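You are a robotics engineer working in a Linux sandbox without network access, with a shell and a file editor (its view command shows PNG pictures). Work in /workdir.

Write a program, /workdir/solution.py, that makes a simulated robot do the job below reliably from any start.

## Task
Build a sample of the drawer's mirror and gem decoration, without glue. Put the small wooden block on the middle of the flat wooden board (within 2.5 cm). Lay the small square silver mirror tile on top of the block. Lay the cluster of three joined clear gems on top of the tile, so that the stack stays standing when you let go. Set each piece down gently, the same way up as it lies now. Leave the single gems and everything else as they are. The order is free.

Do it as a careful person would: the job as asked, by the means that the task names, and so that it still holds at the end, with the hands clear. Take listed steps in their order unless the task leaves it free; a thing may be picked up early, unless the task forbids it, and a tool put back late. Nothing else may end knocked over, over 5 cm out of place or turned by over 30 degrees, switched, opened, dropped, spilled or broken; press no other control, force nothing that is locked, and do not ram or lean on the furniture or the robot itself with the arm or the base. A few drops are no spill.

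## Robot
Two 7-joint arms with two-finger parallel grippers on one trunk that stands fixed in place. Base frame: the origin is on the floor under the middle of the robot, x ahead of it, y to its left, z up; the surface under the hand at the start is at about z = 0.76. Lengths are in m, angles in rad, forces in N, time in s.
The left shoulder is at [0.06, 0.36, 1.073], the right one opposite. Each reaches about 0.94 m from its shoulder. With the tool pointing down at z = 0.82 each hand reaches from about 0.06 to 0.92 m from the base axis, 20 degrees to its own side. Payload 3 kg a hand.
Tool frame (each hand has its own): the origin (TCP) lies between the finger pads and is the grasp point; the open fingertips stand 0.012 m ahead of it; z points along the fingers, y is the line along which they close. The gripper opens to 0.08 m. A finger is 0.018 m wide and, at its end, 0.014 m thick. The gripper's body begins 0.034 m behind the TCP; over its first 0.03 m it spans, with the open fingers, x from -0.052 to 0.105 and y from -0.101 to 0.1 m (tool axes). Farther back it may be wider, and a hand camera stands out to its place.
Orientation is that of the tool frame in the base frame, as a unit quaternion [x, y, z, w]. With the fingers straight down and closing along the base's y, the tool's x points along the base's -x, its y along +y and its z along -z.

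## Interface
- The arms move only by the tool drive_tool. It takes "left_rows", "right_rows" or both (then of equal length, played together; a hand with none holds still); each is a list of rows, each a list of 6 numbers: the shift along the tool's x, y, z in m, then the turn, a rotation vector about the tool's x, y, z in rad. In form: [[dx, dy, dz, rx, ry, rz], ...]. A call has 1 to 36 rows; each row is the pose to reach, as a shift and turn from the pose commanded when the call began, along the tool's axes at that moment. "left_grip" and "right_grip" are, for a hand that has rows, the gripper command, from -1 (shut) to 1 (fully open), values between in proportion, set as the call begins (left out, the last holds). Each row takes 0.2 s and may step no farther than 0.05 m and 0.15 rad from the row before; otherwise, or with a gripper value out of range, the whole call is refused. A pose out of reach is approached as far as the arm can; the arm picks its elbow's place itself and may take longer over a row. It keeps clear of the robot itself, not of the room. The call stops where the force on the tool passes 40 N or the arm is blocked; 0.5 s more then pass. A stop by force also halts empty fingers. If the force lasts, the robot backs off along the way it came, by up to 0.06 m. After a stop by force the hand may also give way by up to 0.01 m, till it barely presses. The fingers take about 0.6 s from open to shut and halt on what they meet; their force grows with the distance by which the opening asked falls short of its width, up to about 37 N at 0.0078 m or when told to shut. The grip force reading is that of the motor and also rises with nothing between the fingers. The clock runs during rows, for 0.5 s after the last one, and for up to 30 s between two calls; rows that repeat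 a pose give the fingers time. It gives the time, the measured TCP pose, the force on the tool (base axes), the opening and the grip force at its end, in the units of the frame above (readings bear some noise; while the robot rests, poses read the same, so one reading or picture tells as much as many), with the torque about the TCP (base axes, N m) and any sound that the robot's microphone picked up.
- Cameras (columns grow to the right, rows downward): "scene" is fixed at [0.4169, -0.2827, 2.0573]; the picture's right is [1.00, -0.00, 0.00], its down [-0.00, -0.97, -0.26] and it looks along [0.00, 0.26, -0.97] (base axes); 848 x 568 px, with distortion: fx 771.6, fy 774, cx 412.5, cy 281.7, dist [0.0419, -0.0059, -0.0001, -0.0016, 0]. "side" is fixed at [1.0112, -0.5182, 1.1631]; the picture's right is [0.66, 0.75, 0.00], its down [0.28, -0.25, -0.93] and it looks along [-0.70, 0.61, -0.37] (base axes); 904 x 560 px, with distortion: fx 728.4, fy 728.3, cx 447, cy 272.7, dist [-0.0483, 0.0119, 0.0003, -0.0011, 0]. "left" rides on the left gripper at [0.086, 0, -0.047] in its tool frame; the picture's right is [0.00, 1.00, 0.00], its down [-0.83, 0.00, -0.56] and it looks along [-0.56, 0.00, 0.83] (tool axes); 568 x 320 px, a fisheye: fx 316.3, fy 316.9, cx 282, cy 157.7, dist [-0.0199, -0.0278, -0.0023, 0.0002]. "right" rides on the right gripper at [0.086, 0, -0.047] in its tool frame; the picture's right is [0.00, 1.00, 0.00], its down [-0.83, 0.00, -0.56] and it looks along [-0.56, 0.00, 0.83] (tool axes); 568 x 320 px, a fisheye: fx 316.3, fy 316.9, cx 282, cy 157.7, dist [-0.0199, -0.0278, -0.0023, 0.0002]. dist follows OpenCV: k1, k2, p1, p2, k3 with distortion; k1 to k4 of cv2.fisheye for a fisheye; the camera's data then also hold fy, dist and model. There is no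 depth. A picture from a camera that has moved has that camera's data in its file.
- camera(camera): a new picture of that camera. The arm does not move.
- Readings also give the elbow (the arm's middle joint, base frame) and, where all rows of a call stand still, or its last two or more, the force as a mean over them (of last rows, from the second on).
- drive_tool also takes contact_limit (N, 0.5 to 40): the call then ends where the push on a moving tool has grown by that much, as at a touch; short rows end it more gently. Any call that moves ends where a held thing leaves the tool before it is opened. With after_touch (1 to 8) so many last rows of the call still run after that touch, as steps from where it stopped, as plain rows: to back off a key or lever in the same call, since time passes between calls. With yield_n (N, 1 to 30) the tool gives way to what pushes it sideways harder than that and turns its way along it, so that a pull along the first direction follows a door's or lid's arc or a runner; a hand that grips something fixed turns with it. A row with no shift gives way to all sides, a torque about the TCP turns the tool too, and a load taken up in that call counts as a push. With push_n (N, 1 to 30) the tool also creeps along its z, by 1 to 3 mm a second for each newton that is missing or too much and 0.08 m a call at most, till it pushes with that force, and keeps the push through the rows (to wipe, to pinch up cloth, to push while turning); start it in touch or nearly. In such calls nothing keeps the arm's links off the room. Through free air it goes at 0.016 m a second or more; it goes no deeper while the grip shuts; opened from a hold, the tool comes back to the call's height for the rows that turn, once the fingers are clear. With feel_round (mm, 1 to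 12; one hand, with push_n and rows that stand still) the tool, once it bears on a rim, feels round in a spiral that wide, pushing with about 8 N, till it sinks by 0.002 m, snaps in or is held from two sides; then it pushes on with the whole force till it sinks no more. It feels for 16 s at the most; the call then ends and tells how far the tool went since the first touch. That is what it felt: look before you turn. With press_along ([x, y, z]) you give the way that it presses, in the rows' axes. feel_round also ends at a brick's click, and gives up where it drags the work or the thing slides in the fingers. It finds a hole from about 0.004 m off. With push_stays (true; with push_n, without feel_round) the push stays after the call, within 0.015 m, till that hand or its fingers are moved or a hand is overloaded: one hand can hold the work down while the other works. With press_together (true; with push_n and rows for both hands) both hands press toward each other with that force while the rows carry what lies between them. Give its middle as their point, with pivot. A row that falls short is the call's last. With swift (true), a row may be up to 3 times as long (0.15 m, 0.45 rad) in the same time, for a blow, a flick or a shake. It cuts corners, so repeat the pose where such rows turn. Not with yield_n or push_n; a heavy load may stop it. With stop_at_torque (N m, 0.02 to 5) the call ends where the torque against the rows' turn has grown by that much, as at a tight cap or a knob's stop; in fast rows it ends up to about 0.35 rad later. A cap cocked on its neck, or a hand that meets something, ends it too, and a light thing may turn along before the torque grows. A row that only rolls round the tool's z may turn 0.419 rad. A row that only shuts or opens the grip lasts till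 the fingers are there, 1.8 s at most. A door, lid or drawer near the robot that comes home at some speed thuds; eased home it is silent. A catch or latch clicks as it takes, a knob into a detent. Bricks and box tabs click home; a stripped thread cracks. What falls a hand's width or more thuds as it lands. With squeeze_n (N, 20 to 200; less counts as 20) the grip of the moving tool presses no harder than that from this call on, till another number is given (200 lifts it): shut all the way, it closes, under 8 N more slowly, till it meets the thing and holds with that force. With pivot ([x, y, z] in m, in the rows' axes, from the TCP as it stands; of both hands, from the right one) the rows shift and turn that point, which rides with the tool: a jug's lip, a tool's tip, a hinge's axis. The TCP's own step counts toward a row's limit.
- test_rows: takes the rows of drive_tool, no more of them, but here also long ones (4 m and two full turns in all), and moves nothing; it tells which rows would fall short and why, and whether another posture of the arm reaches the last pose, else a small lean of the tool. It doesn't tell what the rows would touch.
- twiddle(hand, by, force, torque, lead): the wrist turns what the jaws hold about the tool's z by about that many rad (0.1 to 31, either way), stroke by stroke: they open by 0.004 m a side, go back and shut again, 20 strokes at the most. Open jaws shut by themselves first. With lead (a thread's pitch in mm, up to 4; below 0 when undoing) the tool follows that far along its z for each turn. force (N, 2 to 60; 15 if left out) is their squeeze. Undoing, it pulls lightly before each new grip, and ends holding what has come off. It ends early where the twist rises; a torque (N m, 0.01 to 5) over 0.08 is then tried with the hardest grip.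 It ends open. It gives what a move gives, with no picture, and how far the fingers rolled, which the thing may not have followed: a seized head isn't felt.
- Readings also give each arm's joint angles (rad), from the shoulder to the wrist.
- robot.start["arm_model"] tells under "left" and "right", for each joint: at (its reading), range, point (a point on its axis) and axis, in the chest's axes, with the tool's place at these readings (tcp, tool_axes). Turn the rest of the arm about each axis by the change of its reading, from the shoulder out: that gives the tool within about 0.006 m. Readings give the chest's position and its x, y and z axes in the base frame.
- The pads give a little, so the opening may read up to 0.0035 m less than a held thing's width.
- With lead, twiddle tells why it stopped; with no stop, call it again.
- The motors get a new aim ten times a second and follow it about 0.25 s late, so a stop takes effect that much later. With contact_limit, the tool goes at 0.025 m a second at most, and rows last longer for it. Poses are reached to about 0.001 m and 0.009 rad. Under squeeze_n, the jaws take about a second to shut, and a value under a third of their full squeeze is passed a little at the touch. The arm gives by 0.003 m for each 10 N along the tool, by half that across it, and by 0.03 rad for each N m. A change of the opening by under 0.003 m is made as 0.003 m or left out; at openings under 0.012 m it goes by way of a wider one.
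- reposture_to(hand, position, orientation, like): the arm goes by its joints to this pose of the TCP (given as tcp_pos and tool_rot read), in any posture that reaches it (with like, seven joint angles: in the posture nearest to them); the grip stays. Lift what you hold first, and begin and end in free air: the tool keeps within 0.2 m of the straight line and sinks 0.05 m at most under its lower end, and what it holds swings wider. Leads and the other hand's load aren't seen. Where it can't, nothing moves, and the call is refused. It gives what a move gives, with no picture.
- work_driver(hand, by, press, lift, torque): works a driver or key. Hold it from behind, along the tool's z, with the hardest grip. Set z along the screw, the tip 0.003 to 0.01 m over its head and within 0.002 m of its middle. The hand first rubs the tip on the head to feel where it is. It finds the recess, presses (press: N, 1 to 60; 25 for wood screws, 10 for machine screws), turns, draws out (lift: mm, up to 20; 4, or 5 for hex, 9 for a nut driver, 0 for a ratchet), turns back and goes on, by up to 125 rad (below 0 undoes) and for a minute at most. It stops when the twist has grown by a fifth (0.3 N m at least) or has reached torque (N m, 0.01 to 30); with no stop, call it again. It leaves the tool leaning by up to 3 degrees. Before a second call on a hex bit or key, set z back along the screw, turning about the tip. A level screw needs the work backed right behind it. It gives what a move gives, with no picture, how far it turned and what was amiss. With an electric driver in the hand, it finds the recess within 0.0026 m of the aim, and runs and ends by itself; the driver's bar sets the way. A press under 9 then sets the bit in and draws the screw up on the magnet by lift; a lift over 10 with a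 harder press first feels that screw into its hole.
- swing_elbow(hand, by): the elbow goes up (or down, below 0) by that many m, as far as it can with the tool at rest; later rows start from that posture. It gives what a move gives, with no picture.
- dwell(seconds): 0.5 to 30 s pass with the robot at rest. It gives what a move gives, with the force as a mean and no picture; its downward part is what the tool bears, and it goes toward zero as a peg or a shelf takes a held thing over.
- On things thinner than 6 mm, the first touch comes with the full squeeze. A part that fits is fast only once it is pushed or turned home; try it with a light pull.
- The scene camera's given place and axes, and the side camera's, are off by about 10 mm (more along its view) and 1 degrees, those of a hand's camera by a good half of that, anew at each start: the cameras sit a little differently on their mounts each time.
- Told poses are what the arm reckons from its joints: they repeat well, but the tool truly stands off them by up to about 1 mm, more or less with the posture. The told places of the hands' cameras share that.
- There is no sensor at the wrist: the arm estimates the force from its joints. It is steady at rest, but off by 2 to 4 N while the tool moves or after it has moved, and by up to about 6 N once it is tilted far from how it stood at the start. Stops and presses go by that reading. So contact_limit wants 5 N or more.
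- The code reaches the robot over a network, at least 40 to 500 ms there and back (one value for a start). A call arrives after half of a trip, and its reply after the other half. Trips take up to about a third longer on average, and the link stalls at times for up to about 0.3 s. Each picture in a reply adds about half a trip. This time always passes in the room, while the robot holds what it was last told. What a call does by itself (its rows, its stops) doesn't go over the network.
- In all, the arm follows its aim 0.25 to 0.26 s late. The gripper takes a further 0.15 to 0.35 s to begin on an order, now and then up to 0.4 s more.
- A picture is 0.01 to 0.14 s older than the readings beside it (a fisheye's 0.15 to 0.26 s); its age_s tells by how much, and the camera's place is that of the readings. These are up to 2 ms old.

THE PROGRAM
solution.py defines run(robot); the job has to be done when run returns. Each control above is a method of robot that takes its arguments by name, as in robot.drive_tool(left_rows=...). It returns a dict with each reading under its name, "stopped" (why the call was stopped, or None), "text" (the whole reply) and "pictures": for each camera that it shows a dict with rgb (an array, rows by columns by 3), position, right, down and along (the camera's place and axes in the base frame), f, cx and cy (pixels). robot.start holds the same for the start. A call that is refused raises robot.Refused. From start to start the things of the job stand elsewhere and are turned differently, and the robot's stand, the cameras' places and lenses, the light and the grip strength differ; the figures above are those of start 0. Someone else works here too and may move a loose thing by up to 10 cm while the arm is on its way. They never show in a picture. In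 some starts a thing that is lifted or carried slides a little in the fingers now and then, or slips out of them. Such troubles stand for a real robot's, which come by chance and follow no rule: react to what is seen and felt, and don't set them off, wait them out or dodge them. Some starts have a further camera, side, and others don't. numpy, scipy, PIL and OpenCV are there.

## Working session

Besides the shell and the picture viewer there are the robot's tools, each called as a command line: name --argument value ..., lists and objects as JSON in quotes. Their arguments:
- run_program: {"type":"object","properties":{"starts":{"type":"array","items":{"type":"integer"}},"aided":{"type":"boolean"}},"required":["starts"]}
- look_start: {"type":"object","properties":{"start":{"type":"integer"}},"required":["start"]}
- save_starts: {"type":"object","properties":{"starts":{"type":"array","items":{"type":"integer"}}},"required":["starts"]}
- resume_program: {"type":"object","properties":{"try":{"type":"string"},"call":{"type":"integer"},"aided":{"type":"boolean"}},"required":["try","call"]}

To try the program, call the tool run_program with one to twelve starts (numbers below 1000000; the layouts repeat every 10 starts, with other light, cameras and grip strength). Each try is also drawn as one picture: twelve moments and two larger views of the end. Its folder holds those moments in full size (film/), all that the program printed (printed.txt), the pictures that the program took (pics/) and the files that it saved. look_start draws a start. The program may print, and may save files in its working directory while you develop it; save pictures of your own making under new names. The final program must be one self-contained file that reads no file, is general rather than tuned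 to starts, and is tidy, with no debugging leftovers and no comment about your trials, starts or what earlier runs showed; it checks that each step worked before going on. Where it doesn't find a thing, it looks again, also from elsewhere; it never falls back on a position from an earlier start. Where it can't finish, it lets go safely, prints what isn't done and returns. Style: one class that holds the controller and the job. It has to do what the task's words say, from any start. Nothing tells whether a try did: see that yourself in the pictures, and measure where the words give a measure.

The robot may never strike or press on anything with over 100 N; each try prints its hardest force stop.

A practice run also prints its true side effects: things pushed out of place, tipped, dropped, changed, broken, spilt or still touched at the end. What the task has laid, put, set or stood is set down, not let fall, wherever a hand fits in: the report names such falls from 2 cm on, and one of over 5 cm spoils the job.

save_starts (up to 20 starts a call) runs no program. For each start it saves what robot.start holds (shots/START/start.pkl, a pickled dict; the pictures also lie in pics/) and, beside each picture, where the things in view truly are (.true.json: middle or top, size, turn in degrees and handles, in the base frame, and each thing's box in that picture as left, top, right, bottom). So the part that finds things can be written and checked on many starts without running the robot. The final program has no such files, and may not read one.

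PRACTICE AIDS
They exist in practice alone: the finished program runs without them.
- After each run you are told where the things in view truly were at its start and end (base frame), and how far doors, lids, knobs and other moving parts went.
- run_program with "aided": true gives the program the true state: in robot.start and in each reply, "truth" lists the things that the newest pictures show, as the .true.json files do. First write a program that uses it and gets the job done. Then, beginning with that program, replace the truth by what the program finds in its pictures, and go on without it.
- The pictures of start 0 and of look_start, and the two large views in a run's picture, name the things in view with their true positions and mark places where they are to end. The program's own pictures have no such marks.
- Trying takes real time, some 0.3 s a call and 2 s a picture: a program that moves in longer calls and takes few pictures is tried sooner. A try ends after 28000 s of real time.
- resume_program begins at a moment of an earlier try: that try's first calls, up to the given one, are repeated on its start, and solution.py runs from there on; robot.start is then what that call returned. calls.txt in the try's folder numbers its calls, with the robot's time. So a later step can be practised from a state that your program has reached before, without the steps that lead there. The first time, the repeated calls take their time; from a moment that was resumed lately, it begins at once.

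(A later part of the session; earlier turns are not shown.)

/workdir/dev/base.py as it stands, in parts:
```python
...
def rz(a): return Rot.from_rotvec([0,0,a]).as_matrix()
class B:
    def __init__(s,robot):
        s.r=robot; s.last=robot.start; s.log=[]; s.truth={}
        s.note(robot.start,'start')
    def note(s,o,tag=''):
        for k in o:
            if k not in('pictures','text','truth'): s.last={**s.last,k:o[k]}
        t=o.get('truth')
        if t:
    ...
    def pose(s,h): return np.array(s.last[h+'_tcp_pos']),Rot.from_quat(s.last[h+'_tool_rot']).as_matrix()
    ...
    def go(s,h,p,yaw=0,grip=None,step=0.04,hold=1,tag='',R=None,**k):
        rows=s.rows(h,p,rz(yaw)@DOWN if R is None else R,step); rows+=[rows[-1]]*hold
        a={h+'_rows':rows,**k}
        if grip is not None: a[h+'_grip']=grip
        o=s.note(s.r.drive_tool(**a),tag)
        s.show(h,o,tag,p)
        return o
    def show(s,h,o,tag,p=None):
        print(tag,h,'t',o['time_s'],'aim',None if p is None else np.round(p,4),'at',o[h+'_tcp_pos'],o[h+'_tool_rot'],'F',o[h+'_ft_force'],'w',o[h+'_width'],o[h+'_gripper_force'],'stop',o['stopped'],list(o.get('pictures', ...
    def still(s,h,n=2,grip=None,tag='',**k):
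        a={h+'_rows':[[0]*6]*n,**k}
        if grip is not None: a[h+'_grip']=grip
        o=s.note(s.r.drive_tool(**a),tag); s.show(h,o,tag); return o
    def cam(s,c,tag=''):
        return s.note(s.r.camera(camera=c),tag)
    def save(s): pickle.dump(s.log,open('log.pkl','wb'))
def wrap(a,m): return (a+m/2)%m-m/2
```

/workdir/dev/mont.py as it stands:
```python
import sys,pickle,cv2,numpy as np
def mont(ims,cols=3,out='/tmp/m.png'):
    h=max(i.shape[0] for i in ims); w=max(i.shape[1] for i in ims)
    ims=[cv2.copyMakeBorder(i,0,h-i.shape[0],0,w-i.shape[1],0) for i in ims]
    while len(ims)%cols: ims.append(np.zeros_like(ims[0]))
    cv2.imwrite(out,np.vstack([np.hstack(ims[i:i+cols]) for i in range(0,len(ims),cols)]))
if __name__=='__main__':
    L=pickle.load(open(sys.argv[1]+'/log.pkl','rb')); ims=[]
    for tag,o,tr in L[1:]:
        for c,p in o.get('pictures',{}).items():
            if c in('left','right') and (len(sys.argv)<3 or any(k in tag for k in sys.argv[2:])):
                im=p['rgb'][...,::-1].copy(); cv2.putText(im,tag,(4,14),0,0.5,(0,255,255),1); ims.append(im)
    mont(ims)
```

```bash
cd /workdir; cat > dev/tl.py <<'EOF'
import sys,pickle
L=pickle.load(open(sys.argv[1]+'/log.pkl','rb')); prev={}; pp={}
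a=float(sys.argv[2]) if len(sys.argv)>2 else 0; b=float(sys.argv[3]) if len(sys.argv)>3 else 1e9; t=0
for tag,o,tr in L:
    s=''
    if 'time_s' in o:
        t=o['time_s']
        for h in('left','right'):
            k=(o[h+'_tcp_pos'],o[h+'_width'])
            if h in pp and (max(abs(x-y) for x,y in zip(k[0],pp[h][0]))>0.0005 or abs(k[1]-pp[h][1])>0.0005): s+=f' {h[0]} {k[0]} w{k[1]}'
            pp[h]=k
        if o['stopped']: s+=' STOP '+o['stopped'][:70]
    for n in('wooden block','trial board','mirror tile','gem cluster'):
        if n in tr:
            k=(tr[n]['centre'],tr[n]['yaw'],tr[n]['tilt'])
            if prev.get(n)!=k: s+=f' | {n.split()[1]} {k}'
            prev[n]=k
    if s and a<=t<=b: print(t,tag,s)
EOF
python3 dev/tl.py runs/003_start0 30 150; echo; python3 dev/tl.py runs/003_start1 20 120
```

```text
31.9 blk  l [0.6393, 0.2922, 0.9008] w0.044
34.2 blk  l [0.6601, 0.2948, 0.8299] w0.044
36.2 blk  l [0.6396, 0.2915, 0.8004] w0.044
38.1   l [0.6399, 0.2921, 0.7767] w0.044
40.5 grip  l [0.6399, 0.2921, 0.7769] w0.0216 | block ([0.64, 0.292, 0.773], 8.0, 1)
42.5 lift  l [0.6402, 0.2916, 0.7943] w0.0216 | block ([0.64, 0.292, 0.79], 8.0, 1)
46.5 carry  l [0.5729, 0.0382, 0.795] w0.0216 | block ([0.573, 0.038, 0.791], 0.0, 0)
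46.5 blkover5  | block ([0.573, 0.039, 0.791], 0.0, 0)
48.9 carry  l [0.5226, 0.0378, 0.7941] w0.0216 | block ([0.523, 0.038, 0.79], 0.0, 1)
50.8   l [0.5209, 0.0382, 0.7937] w0.0216 | block ([0.521, 0.038, 0.79], 0.0, 1)
54.0 set  l [0.5214, 0.0379, 0.7855] w0.0216 STOP stopped in row 11 (left hand): the force on the tool changed by as muc | block ([0.522, 0.038, 0.781], 0.0, 0)
56.2 open  l [0.5215, 0.038, 0.7855] w0.0336
57.5   l [0.5216, 0.0383, 0.8153] w0.0336
60.1   l [0.5422, 0.0381, 0.8602] w0.08
61.9   l [0.5423, 0.0378, 0.8994] w0.08
66.1 park  l [0.2989, 0.55, 1.0489] w0.08
69.3 cal  r [0.4817, 0.0383, 0.9596] w0.08
72.9 cal  r [0.5061, 0.0628, 0.9305] w0.08
78.1 cal  r [0.5061, 0.013, 0.9296] w0.08
81.8 cal  r [0.5224, 0.0377, 0.8599] w0.08
85.3 til  r [0.5173, -0.268, 0.8993] w0.044
87.5 til  r [0.5376, -0.2724, 0.8295] w0.044
89.5 til  r [0.5183, -0.2682, 0.8006] w0.044
91.6   r [0.5179, -0.268, 0.7782] w0.044
94.2 touch  r [0.5177, -0.2679, 0.7723] w0.044 STOP stopped in row 9 (right hand): the force on the tool passed its limit 
96.5 grip  r [0.5177, -0.2677, 0.7723] w0.0236 | tile ([0.518, -0.268, 0.761], 167.0, 0)
98.9 lift  r [0.5178, -0.268, 0.8135] w0.0236 | tile ([0.518, -0.268, 0.802], 168.0, 0)
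103.1 carry  r [0.5714, 0.0318, 0.8126] w0.0156 STOP stopped in row 13 (right hand): the held thing left the tool; the comm | tile ([0.568, -0.007, 0.767], -172.0, 20)
103.1 tilover5  | tile ([0.568, -0.007, 0.767], -172.0, 19)
105.2 carry  r [0.5216, 0.0383, 0.8137] w0.0
107.8   r [0.522, 0.0388, 0.9495] w0.08
110.8 til  r [0.5683, -0.0076, 0.9002] w0.055
113.2 til  r [0.5875, -0.0042, 0.8292] w0.045
115.3 til  r [0.5678, -0.0071, 0.8006] w0.045
117.3   r [0.5677, -0.0072, 0.7813] w0.045 STOP stopped in row 2 (right hand): the force on the tool passed its limit  | block ([0.521, 0.038, 0.781], 0.0, 0) | board ([0.521, 0.038, 0.764], -137.0, 0) | tile ([0.568, -0.007, 0.766], -171.0, 19)
118.9 touch  STOP stopped in row 3 (right hand): the force on the tool changed by as muc | tile ([0.569, -0.008, 0.766], -171.0, 18)
121.6 grip  r [0.5674, -0.007, 0.7814] w0.0 | board ([0.522, 0.038, 0.764], -137.0, 0) | tile ([0.571, -0.015, 0.761], -171.0, 0)
123.8   r [0.5674, -0.0069, 0.7815] w0.0596
125.5 til  r [0.5716, -0.0149, 0.8994] w0.0436
127.7 til  r [0.5901, -0.0124, 0.8292] w0.0436
129.7 til  r [0.5712, -0.0144, 0.8011] w0.0436
131.7   r [0.5709, -0.0149, 0.7813] w0.0436 STOP stopped in row 2 (right hand): the force on the tool passed its limit  | board ([0.521, 0.038, 0.764], -137.0, 0)
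133.4 touch  STOP stopped in row 3 (right hand): the force on the tool changed by as muc
136.4 grip  r [0.5711, -0.0146, 0.7813] w0.0 | block ([0.521, 0.037, 0.781], 0.0, 0) | board ([0.521, 0.037, 0.764], -137.0, 0)
138.9   r [0.5711, -0.0145, 0.7813] w0.06
140.6 til  r [0.5711, -0.0157, 0.9006] w0.0462
142.8 til  r [0.5906, -0.0116, 0.8292] w0.0432
144.9 til  r [0.5714, -0.0149, 0.8008] w0.0432
146.8   r [0.5712, -0.0141, 0.7811] w0.0432 | block ([0.521, 0.038, 0.781], 0.0, 0) | board ([0.522, 0.038, 0.764], -137.0, 0)
148.5 touch  STOP stopped in row 3 (right hand): the force on the tool changed by as muc | board ([0.521, 0.038, 0.764], -137.0, 0)

22.4 cal  l [0.5886, 0.1109, 0.9304] w0.0802
25.6 cal  l [0.6051, 0.1375, 0.8599] w0.0802
28.6 blk  l [0.5376, 0.4263, 0.8987] w0.0441
30.5 blk  l [0.5539, 0.4404, 0.83] w0.0441
32.1 blk  l [0.5387, 0.4272, 0.8001] w0.0441
33.8   l [0.539, 0.4269, 0.7766] w0.0441
36.0 grip  l [0.539, 0.4269, 0.7766] w0.0217 | block ([0.539, 0.427, 0.772], 134.0, 0)
37.6 lift  l [0.539, 0.427, 0.7937] w0.0217 | block ([0.539, 0.427, 0.79], 134.0, 0)
41.9 carry  l [0.6553, 0.1375, 0.7939] w0.0213 | block ([0.656, 0.137, 0.773], 90.0, 0) | board ([0.606, 0.082, 0.764], -22.0, 0) | cluster ([0.666, 0.205, 0.763], 101.0, 0)
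43.9 carry  l [0.6062, 0.0815, 0.7937] w0.0213 | block ([0.607, 0.081, 0.773], 90.0, 0) | board ([0.559, 0.025, 0.764], -22.0, 0)
43.9 blkover0  | block ([0.607, 0.082, 0.773], 90.0, 0)
45.7   l [0.558, 0.0246, 0.7936] w0.0213 | block ([0.559, 0.025, 0.773], 90.0, 1) | board ([0.516, -0.033, 0.764], -22.0, 0) | tile ([0.477, -0.095, 0.761], -159.0, 0)
47.3 set  STOP stopped in row 3 (left hand): the force on the tool changed by as much | block ([0.559, 0.025, 0.772], 90.0, 1)
49.1 open  l [0.5582, 0.0246, 0.7934] w0.0331 | block ([0.559, 0.025, 0.772], 90.0, 0)
50.2   l [0.558, 0.0249, 0.8234] w0.0331
52.1   l [0.5789, 0.0251, 0.86] w0.0802
53.8   l [0.5787, 0.0257, 0.8999] w0.0802
57.9 park  l [0.3026, 0.5519, 1.0474] w0.0802
60.5 cal  r [0.4765, -0.0328, 0.96] w0.0802
63.6 cal  r [0.4992, -0.0083, 0.93] w0.0802
68.4 cal  r [0.4996, -0.0581, 0.9297] w0.0802
71.6 cal  r [0.516, -0.033, 0.8598] w0.0802
73.8 til  r [0.4772, -0.095, 0.8998] w0.0441
75.6 til  r [0.4957, -0.0881, 0.8301] w0.0441
77.3 til  r [0.4771, -0.0947, 0.8007] w0.0441
79.0   r [0.4767, -0.0952, 0.7813] w0.0441 STOP stopped in row 2 (right hand): the force on the tool passed its limit  | board ([0.516, -0.032, 0.764], -22.0, 0)
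80.3 touch  STOP stopped in row 2 (right hand): the force on the tool changed by as muc
83.3 grip  r [0.4769, -0.095, 0.7814] w0.0 | board ([0.516, -0.033, 0.764], -22.0, 0)
85.3   r [0.4769, -0.095, 0.7814] w0.0597
87.7 til  r [0.4762, -0.0958, 0.9002] w0.0429
89.5 til  r [0.4956, -0.0875, 0.8292] w0.0429
91.1 til  r [0.4771, -0.0949, 0.8004] w0.0429
92.8   r [0.4766, -0.0938, 0.7812] w0.0433 STOP stopped in row 2 (right hand): the force on the tool passed its limit  | board ([0.515, -0.033, 0.764], -22.0, 0) | tile ([0.477, -0.096, 0.761], -159.0, 0)
94.4 touch  STOP stopped in row 4 (right hand): the force on the tool changed by as muc
97.0 grip  r [0.4765, -0.0943, 0.7814] w0.0008
99.0   r [0.4766, -0.0943, 0.7813] w0.06
100.6 til  r [0.4771, -0.0959, 0.8995] w0.0448
102.4 til  r [0.4955, -0.0889, 0.8304] w0.0448
104.0 til  r [0.4774, -0.0959, 0.8003] w0.0448
105.7   r [0.4772, -0.096, 0.7811] w0.0448 STOP stopped in row 2 (right hand): the force on the tool passed its limit 
107.2 touch  STOP stopped in row 4 (right hand): the force on the tool changed by as muc
110.2 grip  r [0.4771, -0.0961, 0.7812] w0.0
112.4   r [0.4771, -0.0961, 0.7812] w0.0604
113.8   r [0.4764, -0.0961, 0.8995] w0.0604
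117.4 park  r [0.3, -0.5501, 1.0499] w0.0802
```

```bash
cd /workdir; python3 dev/tl.py runs/003_start3 20 125; grep -h MOVED runs/003*/printed.txt
```

```text
21.7 cal  l [0.4771, -0.0654, 0.9301] w0.08
24.6 cal  l [0.4932, -0.0398, 0.8607] w0.08
26.9 blk  l [0.635, 0.1411, 0.9001] w0.0441
28.4 blk  l [0.6556, 0.1444, 0.8295] w0.0441 | block ([0.632, 0.074, 0.772], -165.0, 0)
29.9 blk  l [0.6515, 0.0789, 0.8301] w0.0441
31.2 blk  l [0.6317, 0.0743, 0.8005] w0.0441
32.5   l [0.6326, 0.0742, 0.7763] w0.0441
34.3 grip  l [0.6327, 0.0741, 0.7768] w0.0217
35.7 lift  l [0.6324, 0.0744, 0.7936] w0.0217 | block ([0.632, 0.074, 0.789], -165.0, 0)
37.9 carry  l [0.5428, -0.0406, 0.7941] w0.0211 | block ([0.555, -0.041, 0.773], 180.0, 1) | board ([0.485, -0.044, 0.764], -76.0, 0)
39.8 carry  l [0.4848, -0.0435, 0.7937] w0.0158 STOP stopped in row 4 (left hand): the held thing left the tool; the comman | block ([0.519, -0.043, 0.772], -179.0, 0) | board ([0.442, -0.045, 0.764], -81.0, 0)
41.2   l [0.407, -0.0454, 0.7937] w0.0
45.0 set  l [0.4082, -0.0462, 0.7811] w0.0 STOP stopped in row 14 (left hand): the force on the tool changed by as muc
46.5 open  l [0.4084, -0.0462, 0.7811] w0.012 | board ([0.442, -0.044, 0.764], -81.0, 0)
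47.6   l [0.4083, -0.0457, 0.8108] w0.012
49.1   l [0.4625, -0.045, 0.8609] w0.08
50.2   l [0.4623, -0.0446, 0.9001] w0.08
54.2 park  l [0.2999, 0.5495, 1.0485] w0.08
56.5 cal  r [0.402, -0.044, 0.9595] w0.08
59.5 cal  r [0.4267, -0.0191, 0.9307] w0.08
64.0 cal  r [0.4252, -0.0693, 0.9301] w0.08
67.0 cal  r [0.4422, -0.0434, 0.86] w0.08
70.5 til  r [0.4407, -0.4849, 0.8999] w0.0441
71.9 til  r [0.4594, -0.4793, 0.8301] w0.0441
73.2 til  r [0.4402, -0.4844, 0.8] w0.0441
74.5   r [0.4398, -0.4837, 0.7781] w0.0441
77.0 touch  r [0.4396, -0.4838, 0.772] w0.0441 STOP stopped in row 9 (right hand): the force on the tool changed by as muc
78.8 grip  r [0.44, -0.4837, 0.7721] w0.0236 | tile ([0.44, -0.484, 0.762], -79.0, 1)
80.1 lift  r [0.4397, -0.484, 0.8037] w0.0236 | tile ([0.44, -0.484, 0.793], -79.0, 1)
81.5 carry  r [0.4583, -0.4203, 0.8039] w0.0177 STOP stopped in row 3 (right hand): the held thing left the tool; the comma | tile ([0.45, -0.453, 0.761], -81.0, 0)
85.8 carry  r [0.5189, -0.0424, 0.8042] w0.0
87.7   r [0.5198, -0.0439, 0.9504] w0.08
91.2 til  r [0.4482, -0.4529, 0.9004] w0.0441
92.7 til  r [0.4693, -0.449, 0.83] w0.0441
93.9 til  r [0.4501, -0.4533, 0.8001] w0.0441
95.2   r [0.4497, -0.453, 0.7782] w0.0441
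97.8 touch  r [0.4504, -0.4531, 0.772] w0.0441 STOP stopped in row 10 (right hand): the force on the tool changed by as mu
99.5 grip  r [0.4504, -0.4531, 0.7719] w0.0236 | tile ([0.45, -0.454, 0.762], -81.0, 0)
100.7 lift  r [0.4501, -0.4533, 0.8042] w0.0236 | tile ([0.45, -0.454, 0.793], -81.0, 0)
103.9 carry  r [0.5155, -0.2307, 0.8047] w0.0 STOP stopped in row 10 (right hand): the held thing left the tool; the comm | tile ([0.493, -0.261, 0.761], 104.0, 180)
105.8   r [0.5156, -0.2309, 0.95] w0.0796
107.5 til  r [0.4935, -0.2604, 0.9] w0.0557
109.0 til  r [0.5119, -0.2566, 0.8298] w0.0435
110.3 til  r [0.4929, -0.2609, 0.8] w0.0435
111.6   r [0.4936, -0.2613, 0.7782] w0.0435
114.0 touch  r [0.4937, -0.261, 0.7723] w0.0435 STOP stopped in row 9 (right hand): the force on the tool changed by as muc
115.7 grip  r [0.493, -0.2609, 0.7723] w0.0236 | tile ([0.493, -0.262, 0.761], 104.0, 180)
117.0 lift  r [0.4925, -0.2611, 0.8041] w0.0236 | tile ([0.493, -0.262, 0.793], 104.0, 180)
120.0 carry  r [0.5701, -0.0422, 0.8047] w0.0236 | tile ([0.571, -0.043, 0.794], 91.0, 180)
121.8 carry  r [0.5192, -0.0428, 0.8046] w0.0236 | tile ([0.52, -0.043, 0.793], 91.0, 180)
121.8 tilover0  | tile ([0.52, -0.044, 0.793], 91.0, 180)
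123.1   r [0.5181, -0.0423, 0.8043] w0.0236 | tile ([0.518, -0.043, 0.793], 91.0, 180)
MOVED wooden block [0.636 0.14  0.772] [0.632 0.074 0.772] at 0.83
```

```bash
cd /workdir; python3 - <<'EOF'
import sys; sys.path.insert(0,'dev')
from mont import *
ims=[]
for r,keys in (('003_start2',['cal1','blk80','blkgrip','blkover5','blkover0','blkdone','tilover5','tilover0','tildone','gemgrip','gemover5','gemdone']),('003_start3',['blkover5','til83','til80'])):
    L=pickle.load(open(f'runs/{r}/log.pkl','rb')); seen=[]
    for tag,o,tr in L[1:]:
        for c,p in o.get('pictures',{}).items():
            if tag in keys and (tag not in seen or tag=='til80' or tag=='til83'):
                seen.append(tag)
                im=p['rgb'][...,::-1].copy(); cv2.putText(im,r[-1]+tag+str(tr['mirror tile']['tilt']),(4,14),0,0.5,(0,255,255),1); ims.append(im)
mont(ims[:14]+ims[-4:])
EOF
```

```text
(no output)
```

View /tmp/m.png

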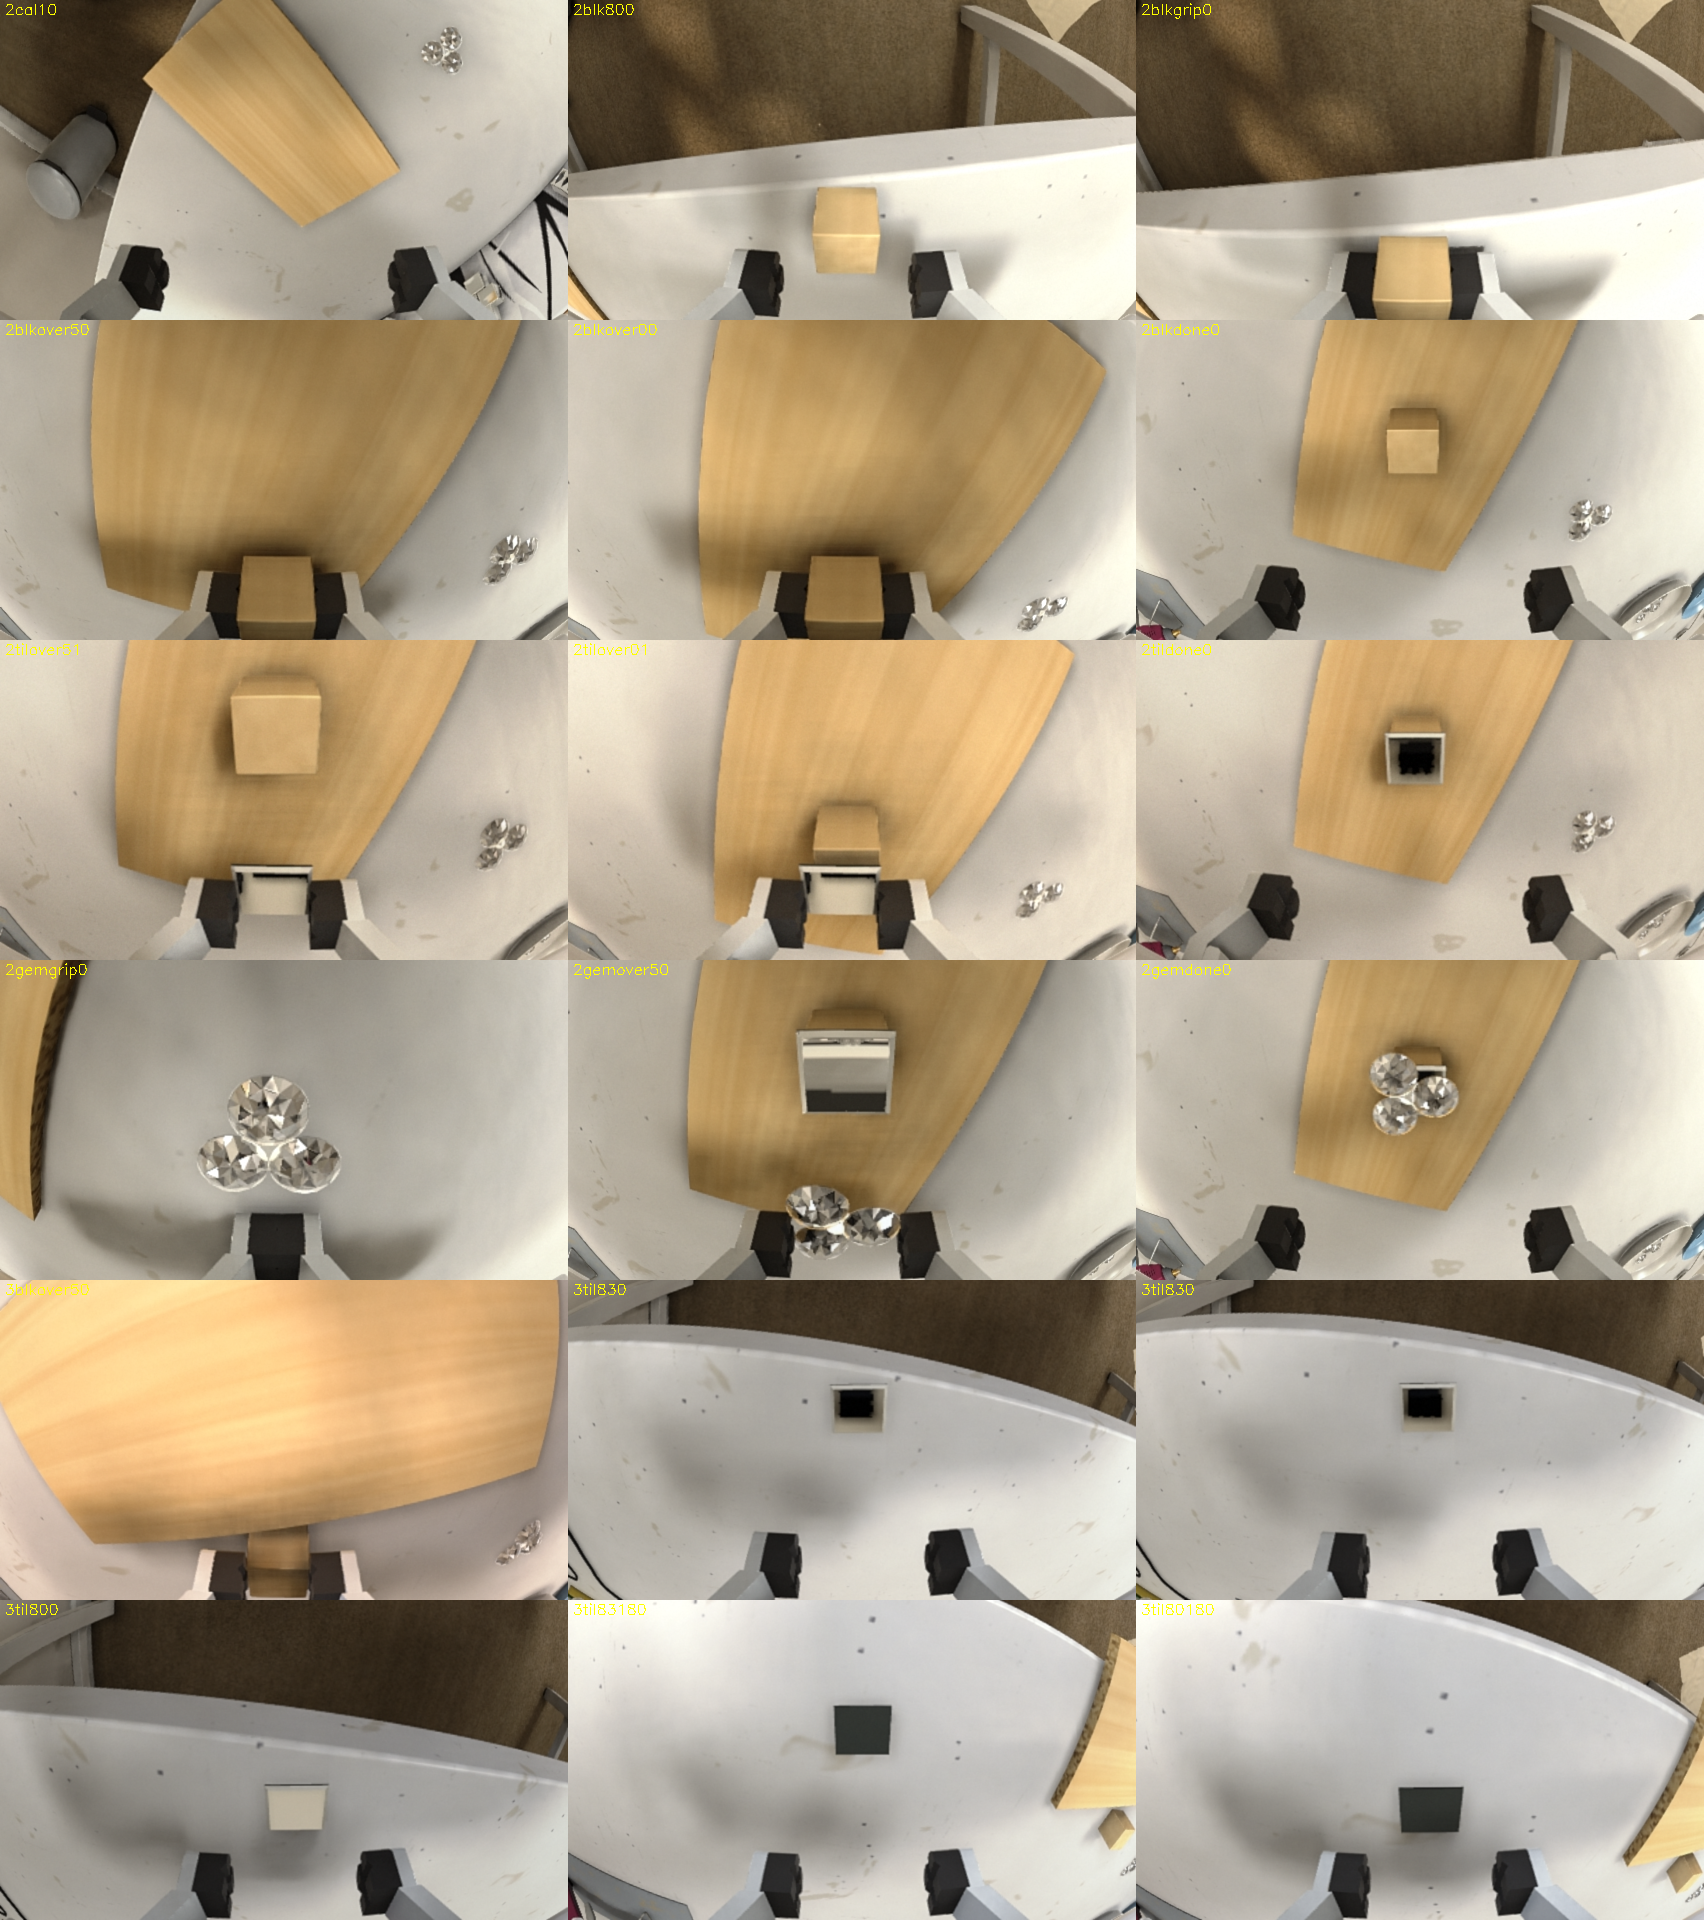

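```bash
cd /workdir; sed -i 's/^        print(tag,h,/        if s.verbose: print(tag,h,/; s/^class B:/class B:\n    verbose=False/' dev/base.py; cat dev/base.py > solution.py; cat >> solution.py <<'EOF'
def run(robot):
    b=B(robot)
    def T(n): return np.array(b.truth[n]['centre'])
    def Y(n): return np.radians(b.truth[n]['yaw'])
    def gyaw(n): return wrap(Y(n),np.pi/2) if n!='gem cluster' else wrap(Y(n),np.pi/3)
    def pick(h,n,k,sq):
        for att in range(4):
            for rep in range(3):
                c=T(n); y=gyaw(n); p=c.copy(); p[2]=0.80
                b.go(h,p,y,grip=(0.5 if k=='gem' else 0.1),tag=k); b.cam(h,k+'80')
                if np.linalg.norm(T(n)-c)<0.003: break
            b.go(h,[c[0],c[1],0.777],y)
            b.go(h,[c[0],c[1],0.768],y,contact_limit=5,step=0.001,tag='touch',hold=0)
            o=b.still(h,1,grip=-1,squeeze_n=sq,tag='grip')
            if o[h+'_width']>0.015: return
            b.still(h,1,grip=0.5)
    try:
        for h,n,k in (('left','wooden block','blk'),('right','mirror tile','til'),('left','gem cluster','gem')):
            c=T(n); b.go(h,[c[0],c[1],0.92],0); b.cam(h,k+'92')
            home=T(n); lift=0.014 if k=='blk' else 0.008
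            sg=1 if h=='left' else -1
            for sq in (200,20,200,20):
                pick(h,n,k,sq)
                p,R=b.pose(h); z0=p[2]; d0=T(n)-p
                b.go(h,[p[0],p[1],z0+lift],R=R,tag='lift'); s=''
                for i in range(6):
                    q=[home[0]+0.0,home[1]+sg*0.06*(1-i%2),z0+lift]
                    o=b.go(h,q,R=R,step=0.015,tag='carry')
                    d=(T(n)-b.pose(h)[0]-d0)*1000
                    s+=' (%d %d %d)'%tuple(np.round(d)) if np.abs(d).max()>1.6 or b.truth[n]['tilt']>3 else ' .'
                    if b.truth[n]['tilt']>3: s+='t%d'%b.truth[n]['tilt']
                    if o[h+'_width']<0.015 or o['stopped']: s+=' LOST'; b.cam(h,'lost'); break
                print(k,sq,o[h+'_gripper_force'],o[h+'_width'],s)
                p=b.pose(h)[0]
                if 'LOST' not in s: b.go(h,[p[0],p[1],z0-0.002],R=R,contact_limit=5,step=0.002,hold=0,tag='set')
                b.still(h,1,grip=0.5); p=b.pose(h)[0]; b.go(h,[p[0],p[1],0.81],R=R); b.cam(h,'up')
            b.go(h,[p[0],p[1],0.95],0); b.go(h,[0.35,sg*0.5,1.0],0)
    finally: b.save()
EOF
```

```text
(no output)
```

run_program --starts '[1,0,6]' --aided true

```text
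start 1: the program ran to its end; ended at 329 s after 204 calls; force stops 1, the hardest at 40 N; side effects: none; picture: runs/004_start1/film.png
truly, at the start (base frame, m): wooden block middle [0.539, 0.427, 0.772], turned 133.0 degrees; trial board middle [0.605, 0.137, 0.764], turned -6.0 degrees; mirror tile middle [0.493, -0.065, 0.761], turned -163.0 degrees; gem cluster middle [0.608, 0.257, 0.763], turned -7.0 degrees; black gem middle [0.732, 0.455, 0.767], turned 67.0 degrees; orange gem middle [0.73, 0.492, 0.767], turned 91.0 degrees; clear gem middle [0.736, 0.338, 0.767], turned 155.0 degrees; clear gem middle [0.728, 0.313, 0.767], turned -137.0 degrees
truly, at the end (base frame, m): wooden block middle [0.54, 0.428, 0.772], turned 141.0 degrees; trial board middle [0.605, 0.137, 0.764], turned -6.0 degrees; mirror tile middle [0.492, -0.079, 0.761], turned -162.0 degrees; gem cluster middle [0.609, 0.257, 0.763], turned -12.0 degrees; orange gem middle [0.73, 0.492, 0.767], turned 91.0 degrees
truly, parts that move: glue gun switch slides from 0 (shut) to 10 (open) mm: 0 at the start, 0 to 0 on the way, 0 at the end; glue gun trigger slides from 0 (shut) to 14 (open) mm: -0 at the start, -0 to -0 on the way, -0 at the end
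blk 200 38.8 0.0217  . . . . . .
blk 20 18.1 0.0213  (1 0 -14) (1 0 -15) (0 -1 -15) (0 0 -15) (0 -1 -15) (0 -1 -15)
blk 200 39.0 0.0217  . . . . . .
blk 20 18.9 0.0217  . . . . . .
til 200 39.3 0.0232  . . . . . .
til 20 19.3 0.0236  . . . . . .
til 200 39.1 0.0232  . . . . . .
til 20 0.0 0.0137  . . . (-1 -14 -8) LOST
gem 200 38.6 0.0357  . . . . . .
gem 20 18.6 0.0357  . . . . . (-3 0 -1)
gem 200 38.8 0.0357  . . . . . .
gem 20 18.1 0.0361  . . . . . .

start 0: the program ran to its end; ended at 460 s after 257 calls; force stops 2, the hardest at 40 N; side effects: gem cluster tipped; gem cluster on the floor; gem cluster was dropped, not set down; picture: runs/004_start0/film.png
truly, at the start (base frame, m): wooden block middle [0.64, 0.292, 0.772], turned 8.0 degrees; trial board middle [0.522, 0.038, 0.764], turned -137.0 degrees; mirror tile middle [0.518, -0.268, 0.761], turned 168.0 degrees; gem cluster middle [0.452, 0.213, 0.763], turned 113.0 degrees; clear gem middle [0.736, 0.288, 0.767], turned 154.0 degrees; clear gem middle [0.728, 0.263, 0.767], turned -137.0 degrees; white dish middle [0.755, 0.275, 0.773], turned -90.0 degrees; black gem middle [0.732, 0.405, 0.767], turned 67.0 degrees; clear gem middle [0.757, 0.271, 0.767], turned -133.0 degrees; clear gem middle [0.764, 0.293, 0.767], turned -67.0 degrees; clear gem middle [0.749, 0.247, 0.767], turned -8.0 degrees; orange gem middle [0.73, 0.442, 0.767], turned 91.0 degrees; orange gem middle [0.759, 0.409, 0.767], turned -83.0 degrees; blue dish middle [0.755, 0.425, 0.773], turned -90.0 degrees; clear gem middle [0.785, 0.277, 0.767], turned -128.0 degrees; black gem middle [0.752, 0.431, 0.767], turned -136.0 degrees
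truly, at the end (base frame, m): wooden block middle [0.639, 0.292, 0.772], turned 8.0 degrees; trial board middle [0.522, 0.038, 0.764], turned -137.0 degrees; mirror tile middle [0.517, -0.268, 0.761], turned 168.0 degrees; gem cluster middle [0.358, 0.301, 0.003], turned -39.0 degrees; orange gem middle [0.73, 0.442, 0.767], turned 91.0 degrees
truly, parts that move: glue gun switch slides from 0 (shut) to 10 (open) mm: 0 at the start, 0 to 0 on the way, 0 at the end; glue gun trigger slides from 0 (shut) to 14 (open) mm: -0 at the start, -0 to -0 on the way, -0 at the end
blk 200 36.8 0.0216  . . . . . .
blk 20 18.4 0.0216  . . . . . .
blk 200 37.2 0.0216  . . . . . .
blk 20 18.0 0.0216  . . . . . .
til 200 37.3 0.0232  . . . . . .
til 20 17.4 0.0236  . . . . . .
til 200 36.9 0.0232  . . . . . .
til 20 17.7 0.0236  . . . . . .
gem 200 0.0 0.0252  . (-28 20 -8) LOST
gem 20 0.2 0.06  (-94 29 -8)t180 (-94 89 -8)t180 (-95 28 -8)t180 (-93 89 -7)t180 (-95 29 -9)t180 (-93 89 -8)t180
gem 200 0.0 0.0598  (-94 30 -8)t180 (-94 88 -8)t180 (-94 28 -8)t180 (-94 89 -8)t180 (-94 29 -8)t180 (-94 89 -8)t180
gem 20 0.0 0.06  (-94 28 -8)t180 (-93 89 -8)t180 (-94 28 -8)t180 (-94 88 -8)t180 (-93 28 -8)t180 (-94 88 -8)t180

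start 6: the program ran to its end; ended at 296 s after 204 calls; force stops 0; side effects: none; picture: runs/004_start6/film.png
truly, at the start (base frame, m): wooden block middle [0.562, 0.497, 0.772], turned -118.0 degrees; trial board middle [0.66, 0.05, 0.764], turned 13.0 degrees; mirror tile middle [0.496, -0.22, 0.761], turned 26.0 degrees; gem cluster middle [0.504, 0.289, 0.763], turned -173.0 degrees; clear gem middle [0.728, 0.313, 0.767], turned -137.0 degrees; clear gem middle [0.736, 0.338, 0.767], turned 154.0 degrees; clear gem middle [0.749, 0.297, 0.767], turned -8.0 degrees; white dish middle [0.755, 0.325, 0.773], turned -90.0 degrees; clear gem middle [0.757, 0.321, 0.767], turned -133.0 degrees; clear gem middle [0.764, 0.343, 0.767], turned -67.0 degrees; black gem middle [0.732, 0.455, 0.767], turned 67.0 degrees; orange gem middle [0.73, 0.492, 0.767], turned 91.0 degrees; clear gem middle [0.785, 0.327, 0.767], turned -128.0 degrees; orange gem middle [0.759, 0.459, 0.767], turned -83.0 degrees; blue dish middle [0.755, 0.475, 0.773], turned -90.0 degrees; black gem middle [0.752, 0.481, 0.767], turned -136.0 degrees
truly, at the end (base frame, m): wooden block middle [0.562, 0.497, 0.772], turned -118.0 degrees; trial board middle [0.66, 0.05, 0.764], turned 13.0 degrees; mirror tile middle [0.496, -0.219, 0.761], turned 27.0 degrees; gem cluster middle [0.504, 0.289, 0.763], turned -173.0 degrees; orange gem middle [0.73, 0.492, 0.767], turned 91.0 degrees; black gem middle [0.732, 0.455, 0.767], turned 67.0 degrees
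truly, parts that move: glue gun switch slides from 0 (shut) to 10 (open) mm: 0 at the start, 0 to 0 on the way, 0 at the end; glue gun trigger slides from 0 (shut) to 14 (open) mm: -0 at the start, -0 to -0 on the way, -0 at the end
blk 200 38.3 0.0216  . . . . . .
blk 20 19.4 0.0218  . . . . . .
blk 200 37.8 0.0216  . . . . . .
blk 20 19.3 0.0218  . . . . . .
til 200 37.7 0.0233  . . . . . .
til 20 17.8 0.0235  . . . . . .
til 200 37.9 0.0233  . . . . . .
til 20 17.6 0.0235  . . . . . .
gem 200 38.0 0.0356  . . . . . .
gem 20 17.9 0.0361  . . . . . .
gem 200 38.5 0.0363  . . . . . .
gem 20 18.0 0.0361  . . . . . .
```

```bash
cd /workdir; cat dev/base.py > solution.py; cat >> solution.py <<'EOF'
def run(robot):
    b=B(robot)
    W={'blk':0.0198,'til':0.0218,'gem':0.0338}
    def T(n): return np.array(b.truth[n]['centre'])
    def Y(n): return np.radians(b.truth[n]['yaw'])
    def gyaw(n): return wrap(Y(n),np.pi/2) if n!='gem cluster' else wrap(Y(n),np.pi/3)
    def pick(h,n,k):
        for att in range(3):
            for rep in range(3):
                c=T(n); y=gyaw(n); p=c.copy(); p[2]=0.80
                b.go(h,p,y,grip=(0.35 if k=='gem' else 0.0),tag=k); b.cam(h,k+'80')
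                if np.linalg.norm(T(n)-c)<0.003: break
            b.go(h,[c[0],c[1],0.776],y)
            b.go(h,[c[0],c[1],0.768],y,contact_limit=5,step=0.001,tag='touch',hold=0)
            o=b.still(h,1,grip=W[k]/0.04-1,squeeze_n=20,tag='grip')
            if o[h+'_width']>W[k]+0.0006: return True
            print('miss',o[h+'_width'],o[h+'_gripper_force'])
            b.still(h,1,grip=0.5)
    try:
        for h,n,k in (('right','mirror tile','til'),('left','gem cluster','gem')):
            c=T(n); b.go(h,[c[0],c[1],0.92],0); b.cam(h,k+'92')
            sg=1 if h=='left' else -1
            home=np.array([0.55,sg*0.27]); lift=0.027
            for rep in range(9):
                if not pick(h,n,k): break
                p,R=b.pose(h); z0=p[2]; d0=T(n)-p; f=(b.last[h+'_gripper_force'],b.last[h+'_width']); t0=b.truth[n]['tilt']; y0=b.truth[n]['yaw']
                s=''
                for i in range(5):
                    q=[home[0],home[1]+sg*0.08*(i%2),z0+lift] if i else [p[0],p[1],z0+lift]
                    o=b.go(h,q,R=R,step=0.02,tag='carry')
                    d=(T(n)-b.pose(h)[0]-d0)*1000
                    s+=' (%d %d %d)'%tuple(np.round(d)) if np.abs(d).max()>1.6 else ' .'
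                    if abs(b.truth[n]['tilt']-t0)>3: s+='t%d'%b.truth[n]['tilt']
                    if o[h+'_width']<W[k]+0.0006 or o['stopped']:
                        b.cam(h,'lost'); s+=f" LOST {bool(o['stopped'])} {o[h+'_width']} {o[h+'_gripper_force']} {b.truth[n]['tilt']} {b.truth[n]['yaw']-y0}"; break
                print(k,f,s)
                p=b.pose(h)[0]
                if 'LOST' not in s:
                    b.go(h,[p[0],p[1],z0+0.003],R=R,step=0.02,tag='set')
                    b.go(h,[p[0],p[1],z0-0.002],R=R,contact_limit=5,step=0.001,hold=0,tag='set')
                b.still(h,1,grip=0.35)
            p,R=b.pose(h); b.go(h,[p[0],p[1],0.95],R=R); b.go(h,[0.35,sg*0.5,1.0],0)
    finally: b.save()
EOF
```

```text
(no output)
```

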